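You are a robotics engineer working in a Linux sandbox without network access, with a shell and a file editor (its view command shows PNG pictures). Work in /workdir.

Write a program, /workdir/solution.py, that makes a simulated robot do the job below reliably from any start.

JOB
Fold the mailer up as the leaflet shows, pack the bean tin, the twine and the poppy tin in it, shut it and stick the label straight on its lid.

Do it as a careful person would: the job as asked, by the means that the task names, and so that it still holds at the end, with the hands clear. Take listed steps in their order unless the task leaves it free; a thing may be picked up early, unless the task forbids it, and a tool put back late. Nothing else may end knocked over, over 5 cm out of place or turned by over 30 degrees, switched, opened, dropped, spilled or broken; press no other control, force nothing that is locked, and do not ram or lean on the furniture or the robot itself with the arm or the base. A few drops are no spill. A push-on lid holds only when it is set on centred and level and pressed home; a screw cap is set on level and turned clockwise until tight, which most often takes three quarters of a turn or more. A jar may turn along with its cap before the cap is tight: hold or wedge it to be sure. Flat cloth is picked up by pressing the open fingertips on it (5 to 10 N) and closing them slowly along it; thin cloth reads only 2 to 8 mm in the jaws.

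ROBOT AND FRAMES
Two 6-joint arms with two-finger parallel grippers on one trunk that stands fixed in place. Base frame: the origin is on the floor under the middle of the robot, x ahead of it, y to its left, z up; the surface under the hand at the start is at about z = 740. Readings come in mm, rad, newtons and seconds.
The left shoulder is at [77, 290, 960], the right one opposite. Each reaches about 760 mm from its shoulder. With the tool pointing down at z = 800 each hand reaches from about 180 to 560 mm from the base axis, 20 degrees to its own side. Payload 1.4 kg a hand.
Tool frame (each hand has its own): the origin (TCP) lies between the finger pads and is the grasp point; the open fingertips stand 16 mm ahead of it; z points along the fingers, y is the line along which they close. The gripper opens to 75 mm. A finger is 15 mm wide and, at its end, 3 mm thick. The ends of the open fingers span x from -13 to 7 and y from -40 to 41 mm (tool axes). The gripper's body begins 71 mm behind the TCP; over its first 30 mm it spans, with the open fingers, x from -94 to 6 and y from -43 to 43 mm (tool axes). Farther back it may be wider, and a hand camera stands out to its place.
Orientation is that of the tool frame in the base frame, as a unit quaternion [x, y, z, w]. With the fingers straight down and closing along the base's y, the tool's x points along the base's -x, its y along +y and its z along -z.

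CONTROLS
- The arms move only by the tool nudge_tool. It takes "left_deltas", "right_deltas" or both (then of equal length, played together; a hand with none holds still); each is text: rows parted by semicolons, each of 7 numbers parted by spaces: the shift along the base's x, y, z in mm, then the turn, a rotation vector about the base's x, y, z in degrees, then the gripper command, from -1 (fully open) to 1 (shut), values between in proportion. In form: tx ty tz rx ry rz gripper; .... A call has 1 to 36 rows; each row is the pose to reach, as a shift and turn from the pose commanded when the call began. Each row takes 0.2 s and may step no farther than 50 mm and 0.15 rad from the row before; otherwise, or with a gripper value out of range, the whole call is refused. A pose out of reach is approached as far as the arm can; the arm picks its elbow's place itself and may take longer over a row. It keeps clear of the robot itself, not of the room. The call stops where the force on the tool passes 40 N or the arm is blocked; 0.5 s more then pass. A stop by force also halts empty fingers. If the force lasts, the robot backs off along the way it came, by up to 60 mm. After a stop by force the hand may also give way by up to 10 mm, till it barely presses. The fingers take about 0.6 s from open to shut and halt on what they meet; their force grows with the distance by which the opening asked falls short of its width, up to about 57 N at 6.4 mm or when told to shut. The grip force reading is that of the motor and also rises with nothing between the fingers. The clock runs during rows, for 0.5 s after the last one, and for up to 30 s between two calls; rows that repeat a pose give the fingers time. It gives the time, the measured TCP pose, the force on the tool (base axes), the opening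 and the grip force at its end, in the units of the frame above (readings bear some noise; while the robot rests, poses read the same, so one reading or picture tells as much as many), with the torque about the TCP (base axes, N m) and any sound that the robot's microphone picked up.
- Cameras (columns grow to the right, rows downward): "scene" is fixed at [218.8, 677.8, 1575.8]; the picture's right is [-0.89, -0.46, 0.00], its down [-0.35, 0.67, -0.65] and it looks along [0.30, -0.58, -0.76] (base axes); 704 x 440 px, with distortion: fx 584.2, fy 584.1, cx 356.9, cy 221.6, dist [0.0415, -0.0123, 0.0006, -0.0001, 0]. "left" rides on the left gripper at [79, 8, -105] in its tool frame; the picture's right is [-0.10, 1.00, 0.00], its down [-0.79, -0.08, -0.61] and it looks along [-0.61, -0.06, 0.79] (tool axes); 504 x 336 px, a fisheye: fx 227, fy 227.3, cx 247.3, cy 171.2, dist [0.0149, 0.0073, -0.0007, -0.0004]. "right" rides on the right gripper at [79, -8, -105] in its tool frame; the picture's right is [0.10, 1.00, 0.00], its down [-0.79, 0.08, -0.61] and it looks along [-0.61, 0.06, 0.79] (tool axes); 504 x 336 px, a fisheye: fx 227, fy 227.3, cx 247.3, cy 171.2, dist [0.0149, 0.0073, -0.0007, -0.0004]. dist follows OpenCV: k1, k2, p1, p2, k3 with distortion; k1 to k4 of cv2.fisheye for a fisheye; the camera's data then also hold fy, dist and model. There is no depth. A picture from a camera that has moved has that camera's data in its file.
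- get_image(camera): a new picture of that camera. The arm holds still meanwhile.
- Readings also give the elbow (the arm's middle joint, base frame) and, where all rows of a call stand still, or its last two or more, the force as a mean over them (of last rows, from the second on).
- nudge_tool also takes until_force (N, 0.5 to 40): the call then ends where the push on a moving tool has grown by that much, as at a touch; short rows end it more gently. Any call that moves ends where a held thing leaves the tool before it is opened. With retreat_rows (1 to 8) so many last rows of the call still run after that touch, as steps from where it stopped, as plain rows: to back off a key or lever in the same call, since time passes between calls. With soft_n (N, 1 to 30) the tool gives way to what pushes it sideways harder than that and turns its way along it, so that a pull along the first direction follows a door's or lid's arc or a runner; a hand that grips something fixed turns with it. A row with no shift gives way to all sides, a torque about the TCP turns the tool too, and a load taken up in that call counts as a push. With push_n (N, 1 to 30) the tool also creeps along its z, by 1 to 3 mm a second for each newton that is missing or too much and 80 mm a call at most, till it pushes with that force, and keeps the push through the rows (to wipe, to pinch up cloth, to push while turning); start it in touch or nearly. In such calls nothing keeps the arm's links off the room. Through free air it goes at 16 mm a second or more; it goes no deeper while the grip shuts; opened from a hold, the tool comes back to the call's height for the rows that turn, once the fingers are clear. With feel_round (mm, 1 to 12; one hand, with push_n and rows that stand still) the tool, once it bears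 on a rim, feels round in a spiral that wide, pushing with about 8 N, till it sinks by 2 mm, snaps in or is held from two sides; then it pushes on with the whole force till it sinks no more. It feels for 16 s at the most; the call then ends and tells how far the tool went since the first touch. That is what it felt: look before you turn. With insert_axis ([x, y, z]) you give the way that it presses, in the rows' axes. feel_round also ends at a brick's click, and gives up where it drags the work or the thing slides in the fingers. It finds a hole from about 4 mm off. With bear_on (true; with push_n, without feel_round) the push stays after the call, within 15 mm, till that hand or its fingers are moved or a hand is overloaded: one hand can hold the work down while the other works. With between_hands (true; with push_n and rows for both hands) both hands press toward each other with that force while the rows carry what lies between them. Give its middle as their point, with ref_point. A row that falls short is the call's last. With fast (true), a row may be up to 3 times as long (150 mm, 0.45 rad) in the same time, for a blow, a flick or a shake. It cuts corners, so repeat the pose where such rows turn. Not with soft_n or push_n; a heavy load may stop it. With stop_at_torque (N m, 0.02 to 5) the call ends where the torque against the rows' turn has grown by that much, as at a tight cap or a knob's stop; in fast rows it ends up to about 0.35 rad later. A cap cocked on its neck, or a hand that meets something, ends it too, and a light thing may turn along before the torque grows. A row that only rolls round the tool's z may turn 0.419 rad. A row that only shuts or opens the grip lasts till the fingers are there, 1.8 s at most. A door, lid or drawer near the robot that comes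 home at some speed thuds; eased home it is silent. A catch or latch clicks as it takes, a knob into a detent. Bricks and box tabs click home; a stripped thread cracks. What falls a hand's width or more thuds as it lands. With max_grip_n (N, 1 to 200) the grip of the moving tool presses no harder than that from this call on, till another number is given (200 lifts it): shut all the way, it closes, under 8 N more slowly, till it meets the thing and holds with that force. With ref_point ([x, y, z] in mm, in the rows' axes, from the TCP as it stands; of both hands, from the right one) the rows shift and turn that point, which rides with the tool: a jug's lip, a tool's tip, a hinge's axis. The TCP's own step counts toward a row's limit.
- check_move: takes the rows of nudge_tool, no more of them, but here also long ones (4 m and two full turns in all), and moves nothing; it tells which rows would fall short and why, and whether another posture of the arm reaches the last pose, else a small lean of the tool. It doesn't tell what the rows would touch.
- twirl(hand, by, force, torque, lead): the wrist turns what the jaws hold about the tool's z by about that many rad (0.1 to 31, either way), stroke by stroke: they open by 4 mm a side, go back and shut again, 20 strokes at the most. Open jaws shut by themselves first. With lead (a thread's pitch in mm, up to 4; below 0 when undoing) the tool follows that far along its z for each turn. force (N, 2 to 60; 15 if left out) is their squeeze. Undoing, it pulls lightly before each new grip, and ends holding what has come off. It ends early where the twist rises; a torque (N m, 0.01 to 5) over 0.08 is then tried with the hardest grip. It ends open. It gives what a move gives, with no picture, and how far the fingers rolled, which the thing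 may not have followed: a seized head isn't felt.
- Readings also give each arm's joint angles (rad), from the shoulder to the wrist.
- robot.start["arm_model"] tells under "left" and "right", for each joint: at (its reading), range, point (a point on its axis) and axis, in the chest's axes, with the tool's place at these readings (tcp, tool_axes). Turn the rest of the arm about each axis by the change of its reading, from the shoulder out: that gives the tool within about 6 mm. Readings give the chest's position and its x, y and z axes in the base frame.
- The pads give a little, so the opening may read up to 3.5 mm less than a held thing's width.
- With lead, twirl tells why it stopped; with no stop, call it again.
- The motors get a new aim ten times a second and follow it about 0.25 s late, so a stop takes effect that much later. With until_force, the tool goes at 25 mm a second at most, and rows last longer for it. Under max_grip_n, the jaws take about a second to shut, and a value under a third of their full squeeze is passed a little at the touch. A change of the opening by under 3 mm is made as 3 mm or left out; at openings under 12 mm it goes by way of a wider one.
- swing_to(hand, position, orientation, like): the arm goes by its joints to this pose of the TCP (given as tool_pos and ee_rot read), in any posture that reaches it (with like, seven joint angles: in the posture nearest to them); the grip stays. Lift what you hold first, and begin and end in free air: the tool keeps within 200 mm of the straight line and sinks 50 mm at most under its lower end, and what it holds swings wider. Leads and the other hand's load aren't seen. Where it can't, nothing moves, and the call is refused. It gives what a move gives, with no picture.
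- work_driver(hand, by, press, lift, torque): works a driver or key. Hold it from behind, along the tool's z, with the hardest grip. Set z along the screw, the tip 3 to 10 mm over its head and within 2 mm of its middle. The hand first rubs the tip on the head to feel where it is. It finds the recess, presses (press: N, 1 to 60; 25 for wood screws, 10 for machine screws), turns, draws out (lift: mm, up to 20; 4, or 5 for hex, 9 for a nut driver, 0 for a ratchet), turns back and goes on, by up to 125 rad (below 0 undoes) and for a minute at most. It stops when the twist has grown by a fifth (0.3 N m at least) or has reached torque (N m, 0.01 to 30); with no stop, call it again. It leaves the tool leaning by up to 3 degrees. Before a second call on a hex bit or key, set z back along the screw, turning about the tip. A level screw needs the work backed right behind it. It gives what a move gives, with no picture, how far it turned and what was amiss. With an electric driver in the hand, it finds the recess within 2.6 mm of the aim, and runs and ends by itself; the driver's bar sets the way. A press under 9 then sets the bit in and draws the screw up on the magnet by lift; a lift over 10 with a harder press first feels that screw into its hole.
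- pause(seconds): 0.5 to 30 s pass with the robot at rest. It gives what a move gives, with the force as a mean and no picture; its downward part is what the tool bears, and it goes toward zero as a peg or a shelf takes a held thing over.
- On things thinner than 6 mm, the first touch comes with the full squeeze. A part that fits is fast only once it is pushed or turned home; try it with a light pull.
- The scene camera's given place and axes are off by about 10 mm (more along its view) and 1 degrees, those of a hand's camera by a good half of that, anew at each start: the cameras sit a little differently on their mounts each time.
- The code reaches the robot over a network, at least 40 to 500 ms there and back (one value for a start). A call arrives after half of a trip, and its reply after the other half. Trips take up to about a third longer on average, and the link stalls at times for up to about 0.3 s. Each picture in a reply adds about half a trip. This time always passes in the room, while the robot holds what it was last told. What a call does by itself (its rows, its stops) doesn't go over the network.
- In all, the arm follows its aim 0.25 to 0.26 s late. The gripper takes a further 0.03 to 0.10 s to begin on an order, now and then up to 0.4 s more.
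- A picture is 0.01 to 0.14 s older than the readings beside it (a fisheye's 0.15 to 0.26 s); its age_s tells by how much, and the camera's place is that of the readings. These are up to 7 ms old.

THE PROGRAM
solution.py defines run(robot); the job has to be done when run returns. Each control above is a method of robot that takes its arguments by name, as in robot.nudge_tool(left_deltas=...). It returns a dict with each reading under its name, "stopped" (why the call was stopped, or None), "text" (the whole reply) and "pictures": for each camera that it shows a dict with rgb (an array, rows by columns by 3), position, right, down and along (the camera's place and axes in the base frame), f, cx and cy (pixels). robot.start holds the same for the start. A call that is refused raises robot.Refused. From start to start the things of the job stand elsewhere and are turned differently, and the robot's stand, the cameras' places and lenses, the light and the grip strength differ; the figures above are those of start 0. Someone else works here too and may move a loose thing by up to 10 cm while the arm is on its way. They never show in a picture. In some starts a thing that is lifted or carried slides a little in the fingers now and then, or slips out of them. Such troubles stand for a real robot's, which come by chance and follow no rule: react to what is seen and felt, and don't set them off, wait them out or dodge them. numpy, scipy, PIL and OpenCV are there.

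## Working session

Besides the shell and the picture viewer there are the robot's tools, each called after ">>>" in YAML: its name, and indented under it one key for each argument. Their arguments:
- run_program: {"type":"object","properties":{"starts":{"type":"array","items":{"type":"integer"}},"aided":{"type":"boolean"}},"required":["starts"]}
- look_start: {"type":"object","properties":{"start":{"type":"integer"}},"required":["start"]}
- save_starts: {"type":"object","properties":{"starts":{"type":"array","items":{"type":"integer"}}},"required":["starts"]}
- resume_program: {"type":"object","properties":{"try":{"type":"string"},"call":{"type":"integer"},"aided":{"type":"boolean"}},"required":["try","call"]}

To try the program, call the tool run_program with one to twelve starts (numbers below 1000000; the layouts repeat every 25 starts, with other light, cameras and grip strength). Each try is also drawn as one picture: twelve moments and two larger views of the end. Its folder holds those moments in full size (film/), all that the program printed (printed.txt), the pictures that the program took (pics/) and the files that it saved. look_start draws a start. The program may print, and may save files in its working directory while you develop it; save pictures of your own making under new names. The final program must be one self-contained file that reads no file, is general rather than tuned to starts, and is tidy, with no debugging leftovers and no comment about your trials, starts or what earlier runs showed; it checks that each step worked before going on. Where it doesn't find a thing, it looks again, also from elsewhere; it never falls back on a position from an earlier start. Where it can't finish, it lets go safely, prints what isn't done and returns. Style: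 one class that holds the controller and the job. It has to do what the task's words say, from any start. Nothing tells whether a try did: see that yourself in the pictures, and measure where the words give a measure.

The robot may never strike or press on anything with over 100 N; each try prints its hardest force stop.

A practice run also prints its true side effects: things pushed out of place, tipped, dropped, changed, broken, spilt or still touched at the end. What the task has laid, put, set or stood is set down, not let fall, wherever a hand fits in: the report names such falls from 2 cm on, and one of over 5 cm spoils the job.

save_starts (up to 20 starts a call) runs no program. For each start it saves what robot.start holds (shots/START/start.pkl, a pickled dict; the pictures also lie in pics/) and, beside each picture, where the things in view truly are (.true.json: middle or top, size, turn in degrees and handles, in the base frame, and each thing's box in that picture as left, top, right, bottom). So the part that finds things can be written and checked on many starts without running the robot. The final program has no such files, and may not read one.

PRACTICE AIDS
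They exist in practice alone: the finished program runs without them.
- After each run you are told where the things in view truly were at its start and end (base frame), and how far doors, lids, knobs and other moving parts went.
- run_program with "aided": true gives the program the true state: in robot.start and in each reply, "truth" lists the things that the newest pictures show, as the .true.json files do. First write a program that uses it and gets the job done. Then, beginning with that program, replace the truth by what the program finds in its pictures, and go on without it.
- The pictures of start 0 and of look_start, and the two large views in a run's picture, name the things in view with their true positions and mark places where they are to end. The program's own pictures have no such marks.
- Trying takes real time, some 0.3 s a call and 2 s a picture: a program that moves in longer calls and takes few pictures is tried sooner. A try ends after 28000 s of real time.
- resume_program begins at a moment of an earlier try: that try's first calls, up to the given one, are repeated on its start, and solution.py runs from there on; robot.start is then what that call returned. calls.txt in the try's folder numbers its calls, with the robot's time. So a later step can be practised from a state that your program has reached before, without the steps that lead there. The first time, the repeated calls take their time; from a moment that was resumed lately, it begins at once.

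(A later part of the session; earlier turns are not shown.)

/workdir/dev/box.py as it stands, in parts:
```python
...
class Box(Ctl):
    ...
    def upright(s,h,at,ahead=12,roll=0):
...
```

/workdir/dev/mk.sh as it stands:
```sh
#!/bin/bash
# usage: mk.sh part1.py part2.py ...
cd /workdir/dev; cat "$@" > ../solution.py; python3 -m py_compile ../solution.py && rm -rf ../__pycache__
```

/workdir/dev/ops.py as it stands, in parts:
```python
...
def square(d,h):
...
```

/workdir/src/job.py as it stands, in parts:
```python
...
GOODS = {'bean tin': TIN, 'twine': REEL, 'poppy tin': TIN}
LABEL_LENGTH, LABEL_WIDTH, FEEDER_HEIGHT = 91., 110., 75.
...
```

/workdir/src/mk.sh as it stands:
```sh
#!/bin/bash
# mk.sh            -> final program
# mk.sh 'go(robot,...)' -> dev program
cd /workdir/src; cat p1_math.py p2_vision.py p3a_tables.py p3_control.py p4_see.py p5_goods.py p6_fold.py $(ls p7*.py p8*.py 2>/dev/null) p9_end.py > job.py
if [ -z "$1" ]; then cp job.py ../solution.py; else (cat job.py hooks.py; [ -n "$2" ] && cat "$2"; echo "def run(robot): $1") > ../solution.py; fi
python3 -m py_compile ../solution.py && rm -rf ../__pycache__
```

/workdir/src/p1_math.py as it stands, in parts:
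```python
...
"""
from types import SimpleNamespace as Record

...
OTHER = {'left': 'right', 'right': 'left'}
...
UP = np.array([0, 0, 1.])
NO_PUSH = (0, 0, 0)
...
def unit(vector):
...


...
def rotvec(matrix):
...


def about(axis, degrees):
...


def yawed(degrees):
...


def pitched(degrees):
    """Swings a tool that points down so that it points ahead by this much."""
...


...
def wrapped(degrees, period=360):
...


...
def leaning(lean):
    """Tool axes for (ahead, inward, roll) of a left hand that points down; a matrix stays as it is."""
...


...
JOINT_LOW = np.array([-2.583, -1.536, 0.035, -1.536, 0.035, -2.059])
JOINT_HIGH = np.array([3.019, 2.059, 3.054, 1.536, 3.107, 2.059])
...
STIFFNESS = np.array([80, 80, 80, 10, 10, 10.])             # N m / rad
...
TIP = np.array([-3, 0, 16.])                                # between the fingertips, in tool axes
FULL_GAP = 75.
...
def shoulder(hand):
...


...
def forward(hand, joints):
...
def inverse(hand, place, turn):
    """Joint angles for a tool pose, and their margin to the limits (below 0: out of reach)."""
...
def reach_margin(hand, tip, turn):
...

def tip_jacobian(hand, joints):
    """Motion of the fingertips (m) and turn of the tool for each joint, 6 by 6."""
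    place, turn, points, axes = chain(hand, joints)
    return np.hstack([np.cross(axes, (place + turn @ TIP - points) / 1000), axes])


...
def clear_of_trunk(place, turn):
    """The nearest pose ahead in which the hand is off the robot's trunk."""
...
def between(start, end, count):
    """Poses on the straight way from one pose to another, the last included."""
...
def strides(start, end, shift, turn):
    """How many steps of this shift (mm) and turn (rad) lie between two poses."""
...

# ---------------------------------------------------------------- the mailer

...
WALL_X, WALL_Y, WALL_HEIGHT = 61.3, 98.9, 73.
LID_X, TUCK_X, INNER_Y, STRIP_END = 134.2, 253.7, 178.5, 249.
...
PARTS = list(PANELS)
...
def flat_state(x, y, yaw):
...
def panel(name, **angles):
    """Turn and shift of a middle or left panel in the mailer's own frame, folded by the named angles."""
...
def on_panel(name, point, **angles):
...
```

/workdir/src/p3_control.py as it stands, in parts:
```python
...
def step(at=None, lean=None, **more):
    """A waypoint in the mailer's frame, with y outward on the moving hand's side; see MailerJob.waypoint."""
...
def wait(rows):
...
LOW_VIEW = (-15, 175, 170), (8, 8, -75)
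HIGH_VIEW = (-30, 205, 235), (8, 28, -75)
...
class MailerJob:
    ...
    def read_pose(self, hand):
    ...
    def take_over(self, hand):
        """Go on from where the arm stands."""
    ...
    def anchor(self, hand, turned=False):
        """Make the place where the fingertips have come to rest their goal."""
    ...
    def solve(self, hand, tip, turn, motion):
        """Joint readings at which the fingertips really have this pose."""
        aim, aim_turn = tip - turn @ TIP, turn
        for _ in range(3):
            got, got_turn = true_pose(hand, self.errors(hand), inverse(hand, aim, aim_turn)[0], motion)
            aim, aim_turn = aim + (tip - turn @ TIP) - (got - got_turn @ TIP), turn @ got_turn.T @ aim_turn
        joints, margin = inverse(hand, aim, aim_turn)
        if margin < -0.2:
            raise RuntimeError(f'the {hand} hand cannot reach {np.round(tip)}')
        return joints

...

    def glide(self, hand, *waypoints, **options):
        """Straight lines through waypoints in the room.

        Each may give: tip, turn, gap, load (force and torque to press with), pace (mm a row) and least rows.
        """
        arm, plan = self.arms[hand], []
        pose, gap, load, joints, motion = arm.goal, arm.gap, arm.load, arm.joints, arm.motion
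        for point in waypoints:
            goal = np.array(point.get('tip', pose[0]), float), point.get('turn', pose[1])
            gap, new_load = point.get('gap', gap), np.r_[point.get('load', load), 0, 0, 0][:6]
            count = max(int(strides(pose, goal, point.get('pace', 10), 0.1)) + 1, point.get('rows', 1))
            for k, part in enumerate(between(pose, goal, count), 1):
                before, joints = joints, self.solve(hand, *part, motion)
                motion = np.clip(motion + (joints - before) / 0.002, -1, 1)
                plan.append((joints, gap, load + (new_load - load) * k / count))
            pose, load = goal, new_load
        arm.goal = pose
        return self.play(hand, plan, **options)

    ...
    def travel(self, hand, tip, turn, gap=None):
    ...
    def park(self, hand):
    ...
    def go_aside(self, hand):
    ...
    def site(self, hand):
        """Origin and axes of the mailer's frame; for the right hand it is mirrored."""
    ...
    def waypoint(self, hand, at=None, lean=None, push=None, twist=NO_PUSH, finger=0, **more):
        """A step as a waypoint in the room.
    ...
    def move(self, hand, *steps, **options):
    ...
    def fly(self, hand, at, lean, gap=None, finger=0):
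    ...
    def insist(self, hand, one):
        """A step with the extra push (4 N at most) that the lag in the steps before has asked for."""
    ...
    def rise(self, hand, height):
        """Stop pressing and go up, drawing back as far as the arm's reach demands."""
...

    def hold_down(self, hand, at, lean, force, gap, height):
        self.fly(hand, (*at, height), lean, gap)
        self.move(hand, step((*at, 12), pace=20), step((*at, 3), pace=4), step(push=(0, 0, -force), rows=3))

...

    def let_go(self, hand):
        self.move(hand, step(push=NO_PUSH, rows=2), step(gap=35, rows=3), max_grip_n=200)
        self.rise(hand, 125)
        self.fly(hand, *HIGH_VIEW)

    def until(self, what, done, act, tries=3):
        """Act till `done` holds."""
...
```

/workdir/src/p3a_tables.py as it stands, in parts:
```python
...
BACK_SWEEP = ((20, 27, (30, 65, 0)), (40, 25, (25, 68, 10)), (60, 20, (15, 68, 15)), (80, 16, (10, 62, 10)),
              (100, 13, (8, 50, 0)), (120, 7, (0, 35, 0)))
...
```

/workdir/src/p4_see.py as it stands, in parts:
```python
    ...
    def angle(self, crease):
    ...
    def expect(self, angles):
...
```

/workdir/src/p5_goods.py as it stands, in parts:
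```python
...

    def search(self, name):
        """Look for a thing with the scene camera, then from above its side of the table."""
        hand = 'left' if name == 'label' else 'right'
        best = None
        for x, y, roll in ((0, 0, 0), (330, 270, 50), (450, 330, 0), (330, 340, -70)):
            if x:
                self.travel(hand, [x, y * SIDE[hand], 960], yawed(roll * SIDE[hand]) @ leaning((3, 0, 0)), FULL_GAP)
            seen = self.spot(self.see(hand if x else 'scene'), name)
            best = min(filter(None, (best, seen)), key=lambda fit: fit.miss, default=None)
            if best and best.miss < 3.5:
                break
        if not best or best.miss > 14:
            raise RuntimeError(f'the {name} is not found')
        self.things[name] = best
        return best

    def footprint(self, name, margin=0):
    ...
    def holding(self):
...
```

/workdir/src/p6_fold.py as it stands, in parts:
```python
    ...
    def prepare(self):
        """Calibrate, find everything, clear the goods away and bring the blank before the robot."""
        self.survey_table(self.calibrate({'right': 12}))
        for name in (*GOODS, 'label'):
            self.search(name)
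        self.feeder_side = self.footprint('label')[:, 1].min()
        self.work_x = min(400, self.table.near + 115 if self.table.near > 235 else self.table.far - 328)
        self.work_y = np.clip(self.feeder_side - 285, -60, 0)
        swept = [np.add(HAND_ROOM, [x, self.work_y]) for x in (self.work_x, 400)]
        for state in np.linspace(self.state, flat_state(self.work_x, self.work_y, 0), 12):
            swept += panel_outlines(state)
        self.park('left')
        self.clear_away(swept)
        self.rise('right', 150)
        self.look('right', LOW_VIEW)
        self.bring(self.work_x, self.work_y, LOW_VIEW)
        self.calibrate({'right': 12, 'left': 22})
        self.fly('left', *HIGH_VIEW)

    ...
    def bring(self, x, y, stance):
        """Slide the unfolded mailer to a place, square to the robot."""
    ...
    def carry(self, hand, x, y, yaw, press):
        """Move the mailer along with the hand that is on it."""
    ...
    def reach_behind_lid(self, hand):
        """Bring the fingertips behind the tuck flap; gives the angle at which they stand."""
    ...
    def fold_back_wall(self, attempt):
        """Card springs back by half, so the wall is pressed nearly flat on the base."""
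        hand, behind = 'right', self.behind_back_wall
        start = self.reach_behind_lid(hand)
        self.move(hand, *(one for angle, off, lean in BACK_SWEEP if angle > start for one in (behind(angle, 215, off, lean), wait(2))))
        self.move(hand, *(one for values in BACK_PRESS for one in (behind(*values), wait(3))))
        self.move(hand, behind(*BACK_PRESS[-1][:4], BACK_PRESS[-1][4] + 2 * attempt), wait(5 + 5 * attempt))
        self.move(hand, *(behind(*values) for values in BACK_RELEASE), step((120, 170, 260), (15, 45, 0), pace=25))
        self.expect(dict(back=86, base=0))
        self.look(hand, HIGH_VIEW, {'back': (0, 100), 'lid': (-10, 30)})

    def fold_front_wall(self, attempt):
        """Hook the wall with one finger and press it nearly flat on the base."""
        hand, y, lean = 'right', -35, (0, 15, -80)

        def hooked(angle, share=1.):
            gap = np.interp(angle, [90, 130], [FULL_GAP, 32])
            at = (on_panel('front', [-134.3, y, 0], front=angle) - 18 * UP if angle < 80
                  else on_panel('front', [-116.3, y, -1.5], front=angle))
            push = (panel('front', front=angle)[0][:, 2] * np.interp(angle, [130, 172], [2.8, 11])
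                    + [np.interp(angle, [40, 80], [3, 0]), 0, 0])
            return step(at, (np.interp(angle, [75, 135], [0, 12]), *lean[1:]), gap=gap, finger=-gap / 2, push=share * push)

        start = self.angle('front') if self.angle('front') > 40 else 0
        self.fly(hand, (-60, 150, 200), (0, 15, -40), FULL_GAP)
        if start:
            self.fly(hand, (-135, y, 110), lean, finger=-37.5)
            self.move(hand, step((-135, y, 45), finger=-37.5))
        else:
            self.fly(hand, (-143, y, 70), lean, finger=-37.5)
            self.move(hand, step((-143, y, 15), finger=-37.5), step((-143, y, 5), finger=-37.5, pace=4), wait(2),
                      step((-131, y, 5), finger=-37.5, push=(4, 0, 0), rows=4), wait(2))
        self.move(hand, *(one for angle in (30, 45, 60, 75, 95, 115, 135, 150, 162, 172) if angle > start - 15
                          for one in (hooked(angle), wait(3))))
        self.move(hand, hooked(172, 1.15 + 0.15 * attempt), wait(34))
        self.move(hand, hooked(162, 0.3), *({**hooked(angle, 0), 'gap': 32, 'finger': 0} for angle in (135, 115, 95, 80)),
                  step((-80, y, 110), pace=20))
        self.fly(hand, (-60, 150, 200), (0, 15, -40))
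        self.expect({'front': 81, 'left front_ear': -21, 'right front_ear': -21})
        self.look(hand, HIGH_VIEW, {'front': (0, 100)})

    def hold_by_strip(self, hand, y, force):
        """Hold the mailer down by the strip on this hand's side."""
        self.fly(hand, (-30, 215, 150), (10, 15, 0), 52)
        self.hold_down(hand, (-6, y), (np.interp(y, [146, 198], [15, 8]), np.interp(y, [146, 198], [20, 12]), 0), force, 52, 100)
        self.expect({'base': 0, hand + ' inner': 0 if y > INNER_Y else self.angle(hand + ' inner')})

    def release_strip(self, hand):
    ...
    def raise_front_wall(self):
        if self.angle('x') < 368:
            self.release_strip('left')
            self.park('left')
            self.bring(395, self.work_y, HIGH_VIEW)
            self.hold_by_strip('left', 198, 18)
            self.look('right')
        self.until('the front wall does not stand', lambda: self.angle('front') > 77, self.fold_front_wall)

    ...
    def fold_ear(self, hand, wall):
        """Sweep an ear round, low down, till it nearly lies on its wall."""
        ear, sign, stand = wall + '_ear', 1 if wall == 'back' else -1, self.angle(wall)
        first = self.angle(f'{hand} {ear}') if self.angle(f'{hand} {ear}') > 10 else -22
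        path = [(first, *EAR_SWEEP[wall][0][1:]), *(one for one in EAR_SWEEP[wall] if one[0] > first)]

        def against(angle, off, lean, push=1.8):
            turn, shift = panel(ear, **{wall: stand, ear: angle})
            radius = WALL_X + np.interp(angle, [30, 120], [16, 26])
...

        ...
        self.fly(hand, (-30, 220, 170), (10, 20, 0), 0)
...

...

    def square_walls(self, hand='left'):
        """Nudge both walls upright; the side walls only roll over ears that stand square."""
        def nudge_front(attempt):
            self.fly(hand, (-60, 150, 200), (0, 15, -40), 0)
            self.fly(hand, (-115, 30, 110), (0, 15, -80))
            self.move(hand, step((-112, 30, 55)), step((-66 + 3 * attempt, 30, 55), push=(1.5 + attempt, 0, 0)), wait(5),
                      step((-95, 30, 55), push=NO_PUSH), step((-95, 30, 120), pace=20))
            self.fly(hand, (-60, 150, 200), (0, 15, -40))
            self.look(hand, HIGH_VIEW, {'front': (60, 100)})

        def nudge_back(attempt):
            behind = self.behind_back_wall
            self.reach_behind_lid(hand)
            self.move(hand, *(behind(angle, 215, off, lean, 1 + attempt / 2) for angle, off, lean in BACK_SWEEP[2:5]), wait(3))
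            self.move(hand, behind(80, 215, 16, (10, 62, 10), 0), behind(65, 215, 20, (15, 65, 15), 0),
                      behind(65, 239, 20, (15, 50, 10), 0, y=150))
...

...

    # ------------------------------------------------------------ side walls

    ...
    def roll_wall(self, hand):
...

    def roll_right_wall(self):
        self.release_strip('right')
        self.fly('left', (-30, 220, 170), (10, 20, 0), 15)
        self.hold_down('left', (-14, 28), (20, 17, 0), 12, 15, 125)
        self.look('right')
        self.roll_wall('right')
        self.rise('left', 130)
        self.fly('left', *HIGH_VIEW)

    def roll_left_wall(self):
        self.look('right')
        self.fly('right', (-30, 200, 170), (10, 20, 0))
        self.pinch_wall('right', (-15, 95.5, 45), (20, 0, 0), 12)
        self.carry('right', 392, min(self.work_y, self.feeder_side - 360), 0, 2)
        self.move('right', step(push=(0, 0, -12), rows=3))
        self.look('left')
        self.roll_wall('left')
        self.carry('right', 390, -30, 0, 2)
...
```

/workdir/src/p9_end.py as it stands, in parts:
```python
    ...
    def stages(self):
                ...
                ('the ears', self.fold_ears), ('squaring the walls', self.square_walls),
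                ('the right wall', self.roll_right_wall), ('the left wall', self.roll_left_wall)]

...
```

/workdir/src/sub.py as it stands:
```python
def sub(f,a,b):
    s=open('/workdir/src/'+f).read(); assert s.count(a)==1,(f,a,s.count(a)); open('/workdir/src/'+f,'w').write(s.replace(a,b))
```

```bash
cd /workdir/src && python3 - <<'E'
from sub import sub
sub('p1_math.py',"from types import","import re\nfrom types import")
sub('p1_math.py',"def tip_jacobian(",'''def within_reach(hand, tip, turn):
    """These tool axes, tilted outward as far as the arm's reach demands."""
    axis = unit(np.cross(tip - shoulder(hand), UP))
    trials = (about(axis, tilt) @ turn for tilt in range(25))
    return next((trial for trial in trials if reach_margin(hand, tip, trial) > 0.02), turn)


def tip_jacobian(''')
sub('p1_math.py',"# ---------------------------------------------------------------- the mailer",'''def short_rows(start, rows):
    """Rows of (place, axes, grip) with more put in wherever one would step too far."""
    return [(*part, row[2]) for last, row in zip([start, *rows], rows)
            for part in between(last, row, int(strides(last, row, 48, 0.145)) + 1)]


# ---------------------------------------------------------------- the mailer''')
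s=open('p3_control.py').read()
a=s.index("        joints, margin = inverse(hand, aim, aim_turn)"); b=s.index("    def glide(")
s=s[:a]+'''        tip = aim + aim_turn @ TIP
        turn = within_reach(hand, tip, aim_turn)
        joints, margin = inverse(hand, tip - turn @ TIP, turn)
        if margin < -0.3:
            raise RuntimeError(f'the {hand} hand cannot reach {np.round(tip)}')
        return joints

    def play(self, hand, plan, **options):
        """Run through (joints, gap, load), commanding ahead by the joints' friction and by their give under the load."""
        arm, rows = self.arms[hand], []
        for joints, gap, load in plan:
            arm.motion = np.clip(arm.motion + (joints - arm.joints) / 0.002, -1, 1)
            arm.joints, arm.gap, arm.load = joints, gap, load
            ahead = joints + arm.bias + arm.motion * arm.lag + tip_jacobian(hand, joints) @ load / STIFFNESS
            pose = clear_of_trunk(*forward(hand, np.clip(ahead, JOINT_LOW + 0.01, JOINT_HIGH - 0.01)))
            rows.append((*pose, 1 - 2 * gap / FULL_GAP))
        for _ in range(12):
            rows = short_rows(arm.sent, rows)
            batch, rows = rows[:36], rows[36:]
            deltas = ';'.join(' '.join(f'{value:.2f}' for value in (
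                *(place - arm.sent[0]), *np.degrees(rotvec(turn @ arm.sent[1].T)), grip)) for place, turn, grip in batch)
            self.reading = self.robot.nudge_tool(**{hand + '_deltas': deltas}, **options)
            self.clicks += self.reading['text'].count('click')
            arm.sent = batch[-1][:2]
            slipped = re.search(r'row (\\d+).*left the tool', self.reading['text'])
            if slipped:
                arm.sent, rows = self.read_pose(hand), batch[int(slipped[1]) - 1:] + rows
            elif self.reading['stopped'] or 'out of reach' in self.reading['text']:
                arm.astray = not self.reading['stopped']
                break
            if not rows:
                return True
        self.take_over(hand)
        return False

'''+s[b:]
a=s.index("    def hold_down("); b=s.index("    def let_go(")
s=s[:a]+'''    def bear_down(self, hand, force):
        """Press down and stay so; friction in the joints may trip the force stop, then press less."""
        for less in (0, 3, 6):
            if self.move(hand, step(push=(0, 0, less - force), rows=3)):
                return

    def hold_down(self, hand, at, lean, force, gap, height):
        self.fly(hand, (*at, height), lean, gap)
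        self.move(hand, step((*at, 12), pace=20), step((*at, 3), pace=4))
        self.bear_down(hand, force)

    def pinch_wall(self, hand, at, lean, force, above=None):
        """Take a standing wall from above and press the mailer on the table by it."""
        above = above or at[:2]
        self.fly(hand, (*above, 115), lean, 40)
        self.move(hand, step((*above, at[2] + 4), pace=12), step(at, pace=4), step(gap=0, rows=5), max_grip_n=30)
        self.anchor(hand)
        self.bear_down(hand, force)

    def hold_front_wall(self, hand, force):
        """Hold the mailer by its front wall, and that wall upright."""
        top = on_panel('front', [-128, 50, 0], front=self.angle('front'))[:2]
        self.fly(hand, (-70, 190, 170), (0, 15, -80), 40)
        self.pinch_wall(hand, (-WALL_X, 50, 50), (0, 15, -90), force, tuple(top))
        self.expect({'front': 90})

'''+s[b:]
open('p3_control.py','w').write(s)

s=open('p6_fold.py').read()
a=s.index("    def fold_front_wall("); b=s.index("    def hold_by_strip(")
s=s[:a]+'''    def fold_front_wall(self, attempt):
        """Hook the wall with one finger and fold it well past upright."""
        hand, y, lean = 'right', -35, (0, 15, -80)

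        def hooked(angle, share=1.):
            gap = np.interp(angle, [90, 130], [FULL_GAP, 40])
            at = (on_panel('front', [-134.3, y, 0], front=angle) - 18 * UP if angle < 80
                  else on_panel('front', [-116.3, y, -1.5], front=angle))
            push = (panel('front', front=angle)[0][:, 2] * np.interp(angle, [100, 140], [2.2, 3.2 + attempt])
                    + [np.interp(angle, [40, 80], [2, 0]), 0, 0])
            return step(at, (np.interp(angle, [75, 135], [0, 12]), *lean[1:]), gap=gap, finger=-gap / 2, push=share * push)

        start = self.angle('front') if self.angle('front') > 40 else 0
        self.fly(hand, (-60, 150, 200), (0, 15, -40), FULL_GAP)
        if start:
            self.fly(hand, (-135, y, 110), lean, finger=-37.5)
            self.move(hand, step((-135, y, 45), finger=-37.5))
        else:
            self.fly(hand, (-145, y, 70), lean, finger=-37.5)
            self.move(hand, step((-145, y, 15), finger=-37.5), step((-145, y, 5), finger=-37.5, pace=4), wait(2),
                      step((-131, y, 5), finger=-37.5, push=(3, 0, 0), rows=4), wait(2))
        self.move(hand, *(one for angle in (30, 45, 60, 75, 95, 115, 130, 142) if angle > start - 15
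                          for one in (hooked(angle), wait(3))), wait(10))
        self.move(hand, *(hooked(angle, 0) for angle in (125, 105, 85)), step((-108, y, 55), finger=-37.5),
                  step((-108, y, 110), finger=-37.5, pace=20))
        self.fly(hand, (-60, 150, 200), (0, 15, -40))
        self.expect({'front': 72})
        self.look(hand, HIGH_VIEW, {'front': (0, 100)})

'''+s[b:]
a=s.index("    def square_walls("); b=s.index("    # ------------------------------------------------------------ side walls")
s=s[:a]+'''    def square_walls(self, hand='left'):
        """Nudge the back wall upright and hold the front wall so; the side walls only roll over ears that stand square."""
        def nudge_back(attempt):
            behind = self.behind_back_wall
            self.reach_behind_lid(hand)
            self.move(hand, *(behind(angle, 215, off, lean, 1 + attempt / 2) for angle, off, lean in BACK_SWEEP[2:5]), wait(3))
            self.move(hand, behind(80, 215, 16, (10, 62, 10), 0), behind(65, 215, 20, (15, 65, 15), 0),
                      behind(65, 239, 20, (15, 50, 10), 0, y=150))
            self.look(hand, HIGH_VIEW, {'back': (60, 100), 'lid': (-10, 30)})

        self.until('the back wall leans out', lambda: self.angle('back') > 85, nudge_back)
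        self.hold_front_wall(hand, 12)
        self.release_strip(OTHER[hand])

'''+s[b:]
a=s.index("    def roll_right_wall(")
s=s[:a]+'''    def roll_right_wall(self):
        self.look('right')
        self.roll_wall('right')
        self.let_go('left')

    def roll_left_wall(self):
        self.look('right')
        self.fly('right', (-30, 200, 170), (10, 20, 0))
        self.pinch_wall('right', (-15, 95.5, 45), (20, 0, 0), 2)
        self.carry('right', 392, min(self.work_y, self.feeder_side - 360), 0, 2)
        self.bear_down('right', 12)
        self.look('left')
        self.roll_wall('left')
        self.carry('right', 390, -35, 0, 2)
        self.let_go('right')

'''
open('p6_fold.py','w').write(s)
sub('p6_fold.py',"self.angle('front') > 77, self","self.angle('front') > 62, self")
sub('p6_fold.py',"self.expect(dict(back=86, base=0))","self.expect({'back': 86, 'base': 0, 'left back_ear': -20, 'right back_ear': -20})")
sub('p6_fold.py',"        first = self.angle(f'{hand} {ear}') if self.angle(f'{hand} {ear}') > 10 else -22\n","        first = self.angle(f'{hand} {ear}') if self.angle(f'{hand} {ear}') > 10 else min(-8, self.angle(f'{hand} {ear}'))\n")
sub('p6_fold.py',"self.work_x = min(400, self.table.near + 115 if self.table.near > 235 else self.table.far - 328)","self.work_x = min(392, self.table.near + 112) if self.table.near > 235 else min(375, self.table.far - 328)")
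sub('p6_fold.py',"if self.angle('x') < 368:","if not 358 < self.angle('x') < 405:")
sub('p6_fold.py',"self.bring(395,","self.bring(max(380, self.work_x),")
sub('p9_end.py',"('the left wall', self.roll_left_wall)]","""('the left wall', self.roll_left_wall),
                ('packing', self.pack), ('the wings', self.fold_wings), ('shutting the lid', self.shut),
                ('the label', self.stick_label)]""")
sub('p5_goods.py','''    def search(self, name):
        """Look for a thing with the scene camera, then from above its side of the table."""''','''    def search(self, name):
        """Look for a thing with the scene camera, then from above its side of the table; False if it is not found."""''')
sub('p5_goods.py','''        if not best or best.miss > 14:
            raise RuntimeError(f'the {name} is not found')
        self.things[name] = best
        return best
''','''        if best and best.miss < 14:
            self.things[name] = best
        return bool(best) and best.miss < 14

    def find(self, name):
        if not self.search(name):
            raise RuntimeError(f'the {name} is not found')
''')
s=open('p5_goods.py').read().replace("                self.search(name)","                self.find(name)"); open('p5_goods.py','w').write(s)
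sub('p6_fold.py',"            self.search(name)","            self.find(name)")
E
cat >> p3a_tables.py <<'E'
# Goods: the hand's pitch and axes, the gap that frees the thing, and the way down into the mailer.
PACKING = {'bean tin': (16, pitched(20) @ yawed(-90) @ leaning((16, 0, 0)), 55, ((12, 30, 59), (23, 30, 26), (27, 30, 14))),
           'twine': (12, leaning((12, 0, 0)), 64, ((-12, 25, 45), (-34, 25, 30), (-33, 25, 4), (-16, 25, 4))),
           'poppy tin': (12, leaning((12, 0, 0)), 57, ((-13, -40, 48), (-2, -40, 15), (2, -40, 3)))}
# Wings: (angle, radius, gap, push, distance behind the card).
WING_SWEEP = ((0, 50, 75, 1.5, 6), (25, 50, 75, 1.5, 6), (50, 50, 75, 1.5, 5), (75, 50, 75, 1.5, 3),
              (100, 48, 75, 1.5, 3), (120, 46, 70, 1.5, 3), (140, 44, 50, 1, 2))
# Lid between the fingers: (lid, tuck flap, radius on the flap, gap, tool pitch, push on the flap, push on the lid).
LID_SWING = ((36, 112, 43, 44, 20, 2, 1.6), (45, 113, 42, 44, 25, 2.2, 2), (53, 114, 42, 44, 29, 2.3, 2.2),
             (60, 114, 41, 44, 33, 2.3, 2.2), (66, 112, 39, 44, 36, 2.2, 2.2))
# Lid under the back finger: (lid, radius, gap, tool pitch, push).
LID_PRESS = ((70, 84, 60, 20, 2.2), (73, 86, 75, 8, 2.2), (80, 88, 75, 5, 2.2), (88, 90, 75, 3, 3),
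             (90, 90, 75, 3, 6), (90, 90, 75, 3, 12))
# Label: the corner's way up and toward the label's middle.
PEEL = ((10, 1), (20, 4), (32, 9), (45, 15), (60, 22), (80, 30), (110, 40))
CORNER = np.array([14 - LABEL_LENGTH / 2, LABEL_WIDTH / 2 - 11, 0])

E
python3 - <<'E'
s=open('/workdir/src/p3a_tables.py').read().replace("\n\n# Goods","\n# Goods"); open('/workdir/src/p3a_tables.py','w').write(s+"\n")
E
cat > p7_pack.py <<'E'
    # ------------------------------------------------------------ packing

    def in_mailer(self, name):
        origin, axes = self.site('left')
        return bool(np.all(np.abs(axes.T @ (self.things[name].place - origin))[:2] < (WALL_X, WALL_Y)))

    def put_in(self, name):
        hand, (pitch, turn, gap, path) = 'right', PACKING[name]
        beside, end = (-50, 250, 160), np.array(path[-1])
        self.pick(name, [pitch])
        self.rise(hand, 150)
        for at in (beside, (-10, end[1], 135)):
            if self.holding():
                self.fly(hand, at, turn)
        if self.holding():
            self.move(hand, *(step(at, pace=15 if at[2] > 40 else 4) for at in path), step(push=(0, 0, -2), rows=3))
            arrived = self.holding()
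            self.move(hand, step(gap=gap, rows=4), step(push=NO_PUSH), step(end - 40 * turn[:, 2], pace=8),
                      step(end - 140 * turn[:, 2], pace=20), max_grip_n=200)
            self.fly(hand, beside, turn)
            self.things[name] = Record(place=self.waypoint(hand, end)['tip'], yaw=0)
            if arrived:
                return
        self.fly(hand, beside, turn)
        if not self.search(name):
            self.things[name] = Record(place=self.state[:3], yaw=0)

    def pack(self):
        self.park('left')
        for name in GOODS:
            self.look('right')
            self.until(f'the {name} is not in the mailer', lambda: self.in_mailer(name), lambda _: self.put_in(name), 5)

    # ------------------------------------------------------------ wings, tuck flap and lid

    def on_lid(self, name, **angles):
        """Turn and shift of a part of the lid, with the other creases as they stand."""
        return panel(name, **{'back': self.angle('back'), 'lid': self.angle('lid'), **angles})

    def fold_wing(self, hand):
        """Sweep the wing round with one finger, then pinch it flat on the lid."""
        def against(angle, radius, gap, push, off):
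            turn, shift = self.on_lid('wing', wing=angle)
            lean = [np.interp(angle, [25, 110], ends) for ends in ((5, 0), (60, 72), (-85, -90))]
            return step(turn @ [LID_X + 56, 87.2 + radius, -off] + shift, lean, gap=gap, finger=-gap / 2, push=push * turn[:, 2])

        turn, shift = self.on_lid('lid')
        flat, beside, lean = turn @ [190, 50, 3] + shift, ((0, 250, 160), (10, 40, -75)), (5, 60, -85)
        self.fly(hand, *beside, FULL_GAP)
        self.fly(hand, (90, 185, 130), lean, finger=-37.5)
        self.move(hand, against(0, 48, FULL_GAP, 0, 25), *(one for values in WING_SWEEP for one in (against(*values), wait(3))))
        self.move(hand, step(flat, gap=15, push=NO_PUSH, rows=4), step(gap=0, rows=4), max_grip_n=20)
        self.move(hand, step(flat - [12, 0, 0], gap=60, rows=4), step(flat + [-15, 60, 0], pace=12),
                  step(flat + [-15, 130, 20], lean, pace=20), max_grip_n=200)
        self.fly(hand, *beside)
        self.expect({hand + ' wing': 93})
        self.look(hand, HIGH_VIEW, {hand + ' wing': (0, 110), 'lid': (-15, 25)})

    def fold_wings(self):
        for hand in ('right', 'left'):
            self.look(OTHER[hand])
            self.hold_front_wall(OTHER[hand], 8)
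            self.look(hand)
            self.until(f'the {hand} wing is not in', lambda: self.angle(hand + ' wing') > 80, lambda _: self.fold_wing(hand))
            self.let_go(OTHER[hand])

    def fold_tuck(self, hand='left'):
        """Pinch the flap from above and turn it down toward the robot."""
        def gripping(angle, out=0, press=4):
            lid = np.interp(angle, [65, 102], [self.angle('lid'), -14])
            turn = pitched(self.angle('back') + lid + angle - 90) @ leaning((0, 35, -90))
            flap, shift = self.on_lid('tuck', lid=lid, tuck=angle)
            return step(flap @ [TUCK_X + 30, 15, 0] + shift - out * turn[:, 2], turn, push=-press * UP,
                        twist=np.cross(-0.03 * flap[:, 0], -press * UP))

        start = max(0, self.angle('tuck'))
        self.fly(hand, (-20, 220, 290), (10, 45, -85), 45)
        self.move(hand, {**gripping(start, 70, 0), 'pace': 25}, gripping(start, 0, 0), step(gap=0, rows=5), max_grip_n=20)
        self.move(hand, *(one for angle in (start, 20, 45, 70, 90, 102) if angle >= start for one in (gripping(angle), wait(3))))
        self.move(hand, wait(5), gripping(80, 0, 3), gripping(65, 0, 2), gripping(58, 0, 0), step(gap=45, rows=3),
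                  {**gripping(58, 80, 0), 'pace': 20}, max_grip_n=200)
        self.expect({'tuck': 54})
        self.look(hand, HIGH_VIEW, {'tuck': (0, 90), 'lid': (-15, 25)})

    def swing_lid_shut(self, hand='left', y=-14):
        """With one finger behind the lid and one on the flap, steer the flap inside the front wall; then press the lid home."""
        def tool(pitch):
            return pitched(pitch) @ leaning((0, 25, -90))

        def straddling(lid, tuck, radius, gap, pitch, on_flap, on_lid=0, off=1.5):
            (flap, shift), cover = self.on_lid('tuck', lid=lid, tuck=tuck), self.on_lid('lid', lid=lid)[0]
            return step(flap @ [TUCK_X + radius, y, -off] + shift, tool(pitch), gap=gap, finger=-gap / 2,
                        push=on_flap * (flap[:, 2] if tuck > 90 else -cover[:, 0]) + on_lid * cover[:, 2])

        def pressing(lid, radius, gap, pitch, push):
            cover, shift = self.on_lid('lid', lid=lid)
            return step(cover @ [LID_X + radius, y, -1.5] + shift, tool(pitch), gap=gap, finger=gap / 2, push=push * cover[:, 2], rows=3)

        lid, tuck = self.angle('lid'), self.angle('tuck')
        pitch = max(12, 0.55 * lid)
        self.fly(hand, (-30, 120, 280), (10, 35, -85), 64)
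        self.move(hand, {**straddling(lid, tuck, 42, 64, pitch + 3, 0, off=45), 'pace': 25}, straddling(lid, tuck, 42, 64, pitch, 0, off=8))
        self.arms[hand].extra, lid = np.zeros(3), lid + 4
        for values in ((lid - 4, tuck + 8, 42, 64, pitch, 1), (lid, 90, 42, 62, pitch, 1.8), (lid, 106, 44, 54, pitch, 2.2),
                       (lid, 118, 46, 44, pitch, 2, 0.7), (lid, 135, 46, 33, pitch, 1, 0.5), (lid, 135, 46, 33, pitch, 1, 0.5),
                       (lid + 4, 114, 44, 44, pitch + 2, 1.5, 0.7), *(one for one in LID_SWING if one[0] > lid + 8)):
            self.insist(hand, straddling(*values))
        for values in LID_PRESS:
            self.move(hand, pressing(*values), wait(3))
        self.move(hand, wait(10), *(pressing(angle, 90, FULL_GAP, 3, 0) for angle in (90, 80, 55)))
        self.rise(hand, 200)
        self.expect({'lid': 90, 'tuck': 90, 'left wing': 90, 'right wing': 90})
        self.look(hand, HIGH_VIEW, {'lid': (10, 92), 'tuck': (50, 110)})

    def shut(self):
        self.fly('right', (-70, 270, 170), (10, 20, -75))
        self.look('left')
        self.until('the tuck flap is not folded', lambda: self.angle('tuck') > 42, lambda _: self.fold_tuck())
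        self.until('the lid does not stay shut', lambda: self.angle('lid') > 85, lambda _: self.swing_lid_shut(), 5)

E
cat > p8_label.py <<'E'
    # ------------------------------------------------------------ the label

    def label_grip(self, corner, roll, pitch):
        """Fingertips and tool axes for pinching the left (1) or right (-1) corner of the label's free edge."""
        label = self.things['label']
        frame = yawed(label.yaw)
        return label.place + frame @ (CORNER * [1, corner, 1]) + (FEEDER_HEIGHT + 1) * UP, frame @ pitched(pitch) @ leaning((0, 0, roll))

    def plan_label_grip(self):
        """The corner, roll and pitch that the left arm has most room for."""
        def merit(choice):
            (corner, roll, pitch), frame = choice, yawed(self.things['label'].yaw)
            tip, turn = self.label_grip(*choice)
            places = [tip + frame @ offset - turn @ TIP for offset in ((-22, 0, 4), (0, 0, 0), (0, -40 * corner, 110))]
            room = min(inverse('left', place, turn)[1] - (clear_of_trunk(place, turn)[0] - place)[0] / 50 for place in places)
            return min(room, 0.2) - (62 - pitch) / 200 + 0.01 * corner - roll / 3000

        return max(((corner, roll, pitch) for corner in (1, -1) for roll in (-90, 90) for pitch in (62, 54, 46, 38)), key=merit)

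    def turn_mailer(self, x, y, yaw):
        """Slide the shut mailer about with two fingertips on its lid."""
        def there():
            return np.hypot(self.angle('x') - x, self.angle('y') - y) < 22 and abs(wrapped(self.angle('yaw') - yaw)) < 10

        def slide(_):
            self.fly('right', (0, 0, 130), (8, 12, 0), 66)
            self.move('right', step((0, 0, 86)), step((0, 0, 74), pace=4), step(push=(0, 0, -7), rows=3))
            self.carry('right', x, y, yaw, 7)
            self.rise('right', 140)
            self.look('right')

        self.until('the shut mailer cannot be turned', there, slide, 4)

    def peel_label(self, corner, roll, pitch):
        """Pinch a corner and peel it up and inward."""
        hand, frame = 'left', yawed(self.things['label'].yaw)
        tip, turn = self.label_grip(corner, roll, pitch)
        self.travel(hand, tip + frame @ [-10, 0, 110], turn, 30)
        self.glide(hand, dict(tip=tip + frame @ [-26, 0, 50], pace=15), dict(tip=tip + frame @ [-24, 0, 3], pace=8), dict(rows=2))
        tip = tip - 0.5 * (self.pose(hand)[0] - self.arms[hand].goal[0])
        self.glide(hand, dict(tip=tip, pace=4), dict(rows=2), dict(gap=0, rows=6), max_grip_n=30)
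        tip = self.pose(hand)[0]
        self.glide(hand, *(one for up, inward in PEEL for one in (dict(tip=tip + frame @ [3, -inward * corner, up], pace=5), dict(rows=3))))

    def lay_label(self, corner, roll):
        """Touch the far edge down first and lower the held one; the other hand pins the label while the fingers draw out."""
        def arc(angle):
            return np.array([46 - 77 * np.cos(np.radians(angle)), CORNER[1] * corner, 77 + 77 * np.sin(np.radians(angle))])

        self.fly('left', arc(45) + 30 * UP, pitched(62) @ leaning((0, 0, roll)))
        self.move('left', *(one for angle in (45, 38, 30, 22, 15, 8, 3) for one in (step(arc(angle), pace=4), wait(3))))
        self.fly('right', (12, 22, 125), (5, 30, -30), 0)
        self.move('right', step((12, 22, 86)), step((12, 22, 76), pace=4))
        self.bear_down('right', 10)
        self.move('left', step(arc(3), gap=14, finger=-7 * np.sign(-roll), rows=4), max_grip_n=200)
        self.move('left', *(one for back in (6, 12, 20, 30, 42) for one in (
            step(arc(3) - [back, 0, 0], finger=-7 * np.sign(-roll), pace=4), wait(3))), step(arc(3) + [-42, 15, 60]))
        self.move('right', step(push=NO_PUSH, rows=2), step((12, 22, 100)))

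    def press_label(self):
        for x in (30, 0, -30):
            self.move('right', *(one for y in (44, 22, 0, -22, -44) for one in (
                step((x, y, 86), (5, 15, -30), pace=15), step((x, y, 74)), step(push=(0, 0, -5), rows=2),
                step((x, y, 86), push=NO_PUSH, rows=2))))
        self.rise('right', 160)

    def stick_label(self):
        self.go_aside('left')
        self.find('label')
        corner, roll, pitch = self.plan_label_grip()
        self.park('left')
        self.look('right')
        self.turn_mailer(415, -25, 0 if roll < 0 else -45)
        self.peel_label(corner, roll, pitch)
        self.lay_label(corner, roll)
        self.park('left')
        self.press_label()
        self.look('right')

E
cat > dry.py <<'E'
exec(open('/workdir/src/off.py').read())
import traceback
class DryRobot:
    Refused=ValueError
    def __init__(s,start): s.start=dict(start); s.r=dict(start,text='',stopped=None); s.n=0; s.rows=0
    def set(s,h,p,R): s.r=dict(s.r); s.r[h+'_tool_pos']=p; s.r[h+'_ee_rot']=Rotation.from_matrix(R).as_quat(); return s.r
    def nudge_tool(s,**k):
        h='left' if 'left_deltas' in k else 'right'; rows=k[h+'_deltas'].split(';'); v=np.array(rows[-1].split(),float); s.n+=1; s.rows+=len(rows)
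        s.r[h+'_opening']=48 if v[6]>0.99 else (1-v[6])*37.5; s.r[h+'_grip_force']=12; s.r['text']='click click'
        a=s.job.arms[h]; return s.set(h,*forward(h,a.joints))
    def swing_to(s,hand,position,orientation,like): return s.set(hand,np.array(position),Rotation.from_quat(orientation).as_matrix())
class Dry(MailerJob):
    def __init__(s,x,y,yaw=0):
        super().__init__(DryRobot(pickle.load(open('/workdir/shots/1/start.pkl','rb')))); s.robot.job=s; s.state=flat_state(x,y,yaw); s.bad={}
        s.table=Record(near=210,right=-404,far=720); s.work_x,s.work_y,s.feeder_side=x,y,300
    def flag(s,kind,v):
        tag=[f.name for f in traceback.extract_stack() if f.name not in('flag','solve','play','glide','move','sweep','travel','fly','<lambda>','<genexpr>','insist')][-1]
        s.bad[tag,kind]=max(v,s.bad.get((tag,kind),0))
    def solve(s,hand,tip,turn,motion):
        m=reach_margin(hand,tip,turn)
        if m<0.06:
            t=within_reach(hand,tip,turn); d=np.degrees(np.linalg.norm(rotvec(t@turn.T))); j=inverse(hand,tip-turn@TIP,turn)[0]; k=np.minimum(j-JOINT_LOW,JOINT_HIGH-j)
            s.flag(hand[0]+(' tilt' if d else ' j%d'%(k.argmin()+1) if k.min()<=m+1e-6 else ' span'),d or -m*100)
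        p=tip-turn@TIP; t=(clear_of_trunk(p,turn)[0]-p)[0]
        if t>0: s.flag(hand[0]+' trunk',t)
        return inverse(hand,p,turn)[0] if m<-0.25 and not d else super().solve(hand,tip,turn,motion)
    def look(s,hand,stance=HIGH_VIEW,unsure=None):
        s.fly(hand,*stance)
        for k in unsure or ():
            if s.angle(k)==0 and k not in('lid','base') and stance is LOW_VIEW: s.expect({k:18})
    def find(s,name): pass
    def pick(s,name,p): s.travel('right',[480,-330,780],leaning((p[0],0,0)),0)
def dry(x,y,yaw=0,label=(456,367,2),skip=1):
    d=Dry(x,y,yaw); d.things={n:Record(place=np.array([480,-330,740.]),yaw=0) for n in GOODS}; d.things['label']=Record(place=np.array([*label[:2],740.]),yaw=label[2])
    if skip>1: d.expect({k:90 for k in PARTS[1:]})
    for n,f in d.stages()[skip:]: f()
    print((x,y,yaw) if skip==1 else (label,d.plan_label_grip()),d.robot.n,d.robot.rows,'; '.join('%s %s %.0f'%(*k,v) for k,v in d.bad.items()))
if __name__=='__main__':
    for a in((360,-40),(380,0),(380,-60,3),(400,-30,3)): dry(*a)
    for L in [(602,398,-27),(456,309,31),(385,418,-32),(370,376,35),(303,336,-33),(300,300,0),(300,460,35),(300,460,-35),(300,300,35),(600,460,-36),(330,330,-10)]: dry(390,-30,0,L,11)
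E
./mk.sh "go(robot,limit=3000)"; time python3 dry.py
```

```text
(360, -40, 0) 277 2959 fold_tuck l tilt 5; fold_tuck l span 0; swing_lid_shut l tilt 3; swing_lid_shut l span 0
(380, 0, 0) 277 2961 prise r tilt 1; prise r j4 0; fold_tuck l tilt 5; fold_tuck l span 0; swing_lid_shut l tilt 3; swing_lid_shut l span 0
(380, -60, 3) 277 2957 fold_tuck l tilt 5; fold_tuck l span 0; swing_lid_shut l tilt 3; swing_lid_shut l span 0
(400, -30, 3) 277 2959 prise r tilt 3; prise r span 0; prise r j4 0; reach_behind_lid r span 0; reach_behind_lid r tilt 1; fold_back_wall r span 0; fold_tuck l tilt 5; fold_tuck l span 0; swing_lid_shut l tilt 3; swing_lid_shut l span 0
((602, 398, -27), (1, 90, 62)) 31 464 
((456, 309, 31), (1, -90, 62)) 31 458 
((385, 418, -32), (1, 90, 62)) 31 463 
((370, 376, 35), (-1, -90, 62)) 31 462 
((303, 336, -33), (1, 90, 54)) 31 462 peel_label l trunk 1
((300, 300, 0), (-1, -90, 38)) 31 462 peel_label l trunk 21; peel_label l j3 0
((300, 460, 35), (-1, -90, 38)) 31 463 
((300, 460, -35), (1, 90, 62)) 31 466 peel_label l trunk 17
((300, 300, 35), (-1, -90, 54)) 31 456 peel_label l trunk 1
((600, 460, -36), (-1, 90, 62)) 31 469 
((330, 330, -10), (1, 90, 46)) 31 464 
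real	0m19.699s
user	0m18.973s
sys	0m0.185s
```

```bash
cd /workdir; ls; ls src; wc -l src/*.py solution.py; tail -n 30 solution.py; cat src/show.sh; cat src/mk.sh
```

```text
dev
pics
runs
shots
solution.py
src
start0
dry.py
hooks.py
job.py
mk.sh
off.py
p1_math.py
p2_vision.py
p3_control.py
p3a_tables.py
p4_see.py
p5_goods.py
p6_fold.py
p7_pack.py
p8_label.py
p9_end.py
show.sh
sub.py
x1.py
    40 src/dry.py
   114 src/hooks.py
  1873 src/job.py
     7 src/off.py
   297 src/p1_math.py
   309 src/p2_vision.py
   273 src/p3_control.py
    41 src/p3a_tables.py
   214 src/p4_see.py
   166 src/p5_goods.py
   342 src/p6_fold.py
   120 src/p7_pack.py
    79 src/p8_label.py
    32 src/p9_end.py
     2 src/sub.py
    27 src/x1.py
  1988 solution.py
  5924 total
        s.looks.append(dict(views=[v.index for v in views], unsure=unsure, prior=s.state.copy(), fit=fit.state.copy(), fresh=dict(s.fresh))); return fit
    def look(s, hand, stance=HIGH_VIEW, unsure=None):
        try: super().look(hand, stance, unsure)
        except RuntimeError as e:
            dbg('LOOK FAILED', e)
            if not (s.correct and s.fresh): raise
        true = {}
        for v in s.views[-3:]: true.update(v['fresh'])
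        bad = {k: s.angle(k) - v for k, v in true.items() if k in SLOT and abs(s.angle(k) - v) > (1.4 if k in ('x', 'y', 'yaw') else 2.5 if k in (unsure or ()) or k in ('front', 'back') else 6)}
        dbg(s.robot.n, 'LOOK', hand[0], '%d %.2f' % (s.last.found, s.last.share), ' '.join('%s=%.0f' % (short(k), s.angle(k)) for k in unsure or ()), '| off:', ' '.join('%s%+.0f' % (short(k), v) for k, v in bad.items()), '|', s.changes())
        if s.correct and true.get('tilt', 0) < 4: s.expect({k: true[k] for k, v in bad.items() if abs(v) > 4})
        s.keep()
    def stages(s):
        def wrap(name, f):
            def g(): f(); s.mark(f.__name__)
            return name, g
        L = super().stages(); names = [f.__name__ for _, f in L]
        return [wrap(*a) for a in L[names.index(s.first) if s.first else 0:names.index(s.final) + 1 if s.final else None]]
    def save(s): pickle.dump((s.views, s.looks), open('log.pkl', 'wb'))
def begin(robot, state=None):
    global T0; T0 = time.time()
    if state is None: return Dev(robot)
    run, name = state.split('/'); d = Dev.__new__(Dev); d.__dict__.update(pickle.load(open(glob.glob(f'/workdir/runs/{run}*/st/{name}.pkl')[0], 'rb')))
    d.views = []; d.looks = []; d.robot = Spy(robot, d.calls); d.robot.job = d; d.reading = robot.start; return d
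def go(robot, state=None, first=None, final=None, limit=2400, extra=None):
    watchdog(limit); d = begin(robot, state); d.first = first; d.final = final
    try: extra(d) if extra else d.work()
    except BaseException: dbg(traceback.format_exc()); print(traceback.format_exc()[-600:])
    dbg('END', d.robot.n, 'real %.0f' % (time.time() - T0)); d.save()
def run(robot): go(robot,limit=3000)
#!/bin/bash
# show.sh RUN [from-pattern] [width]
for d in /workdir/runs/$1*; do echo == $(basename $d); sed 's/np.float64//g; s/array//g; s/\. / /g; s/\.\]/]/g; s/\[ */[/g; s/  */ /g' $d/dbg.txt | awk -v pat="${2:-.}" '$0~pat{p=1} p' | cut -c1-${3:-160}; done
#!/bin/bash
# mk.sh            -> final program
# mk.sh 'go(robot,...)' -> dev program
cd /workdir/src; cat p1_math.py p2_vision.py p3a_tables.py p3_control.py p4_see.py p5_goods.py p6_fold.py $(ls p7*.py p8*.py 2>/dev/null) p9_end.py > job.py
if [ -z "$1" ]; then cp job.py ../solution.py; else (cat job.py hooks.py; [ -n "$2" ] && cat "$2"; echo "def run(robot): $1") > ../solution.py; fi
python3 -m py_compile ../solution.py && rm -rf ../__pycache__
```

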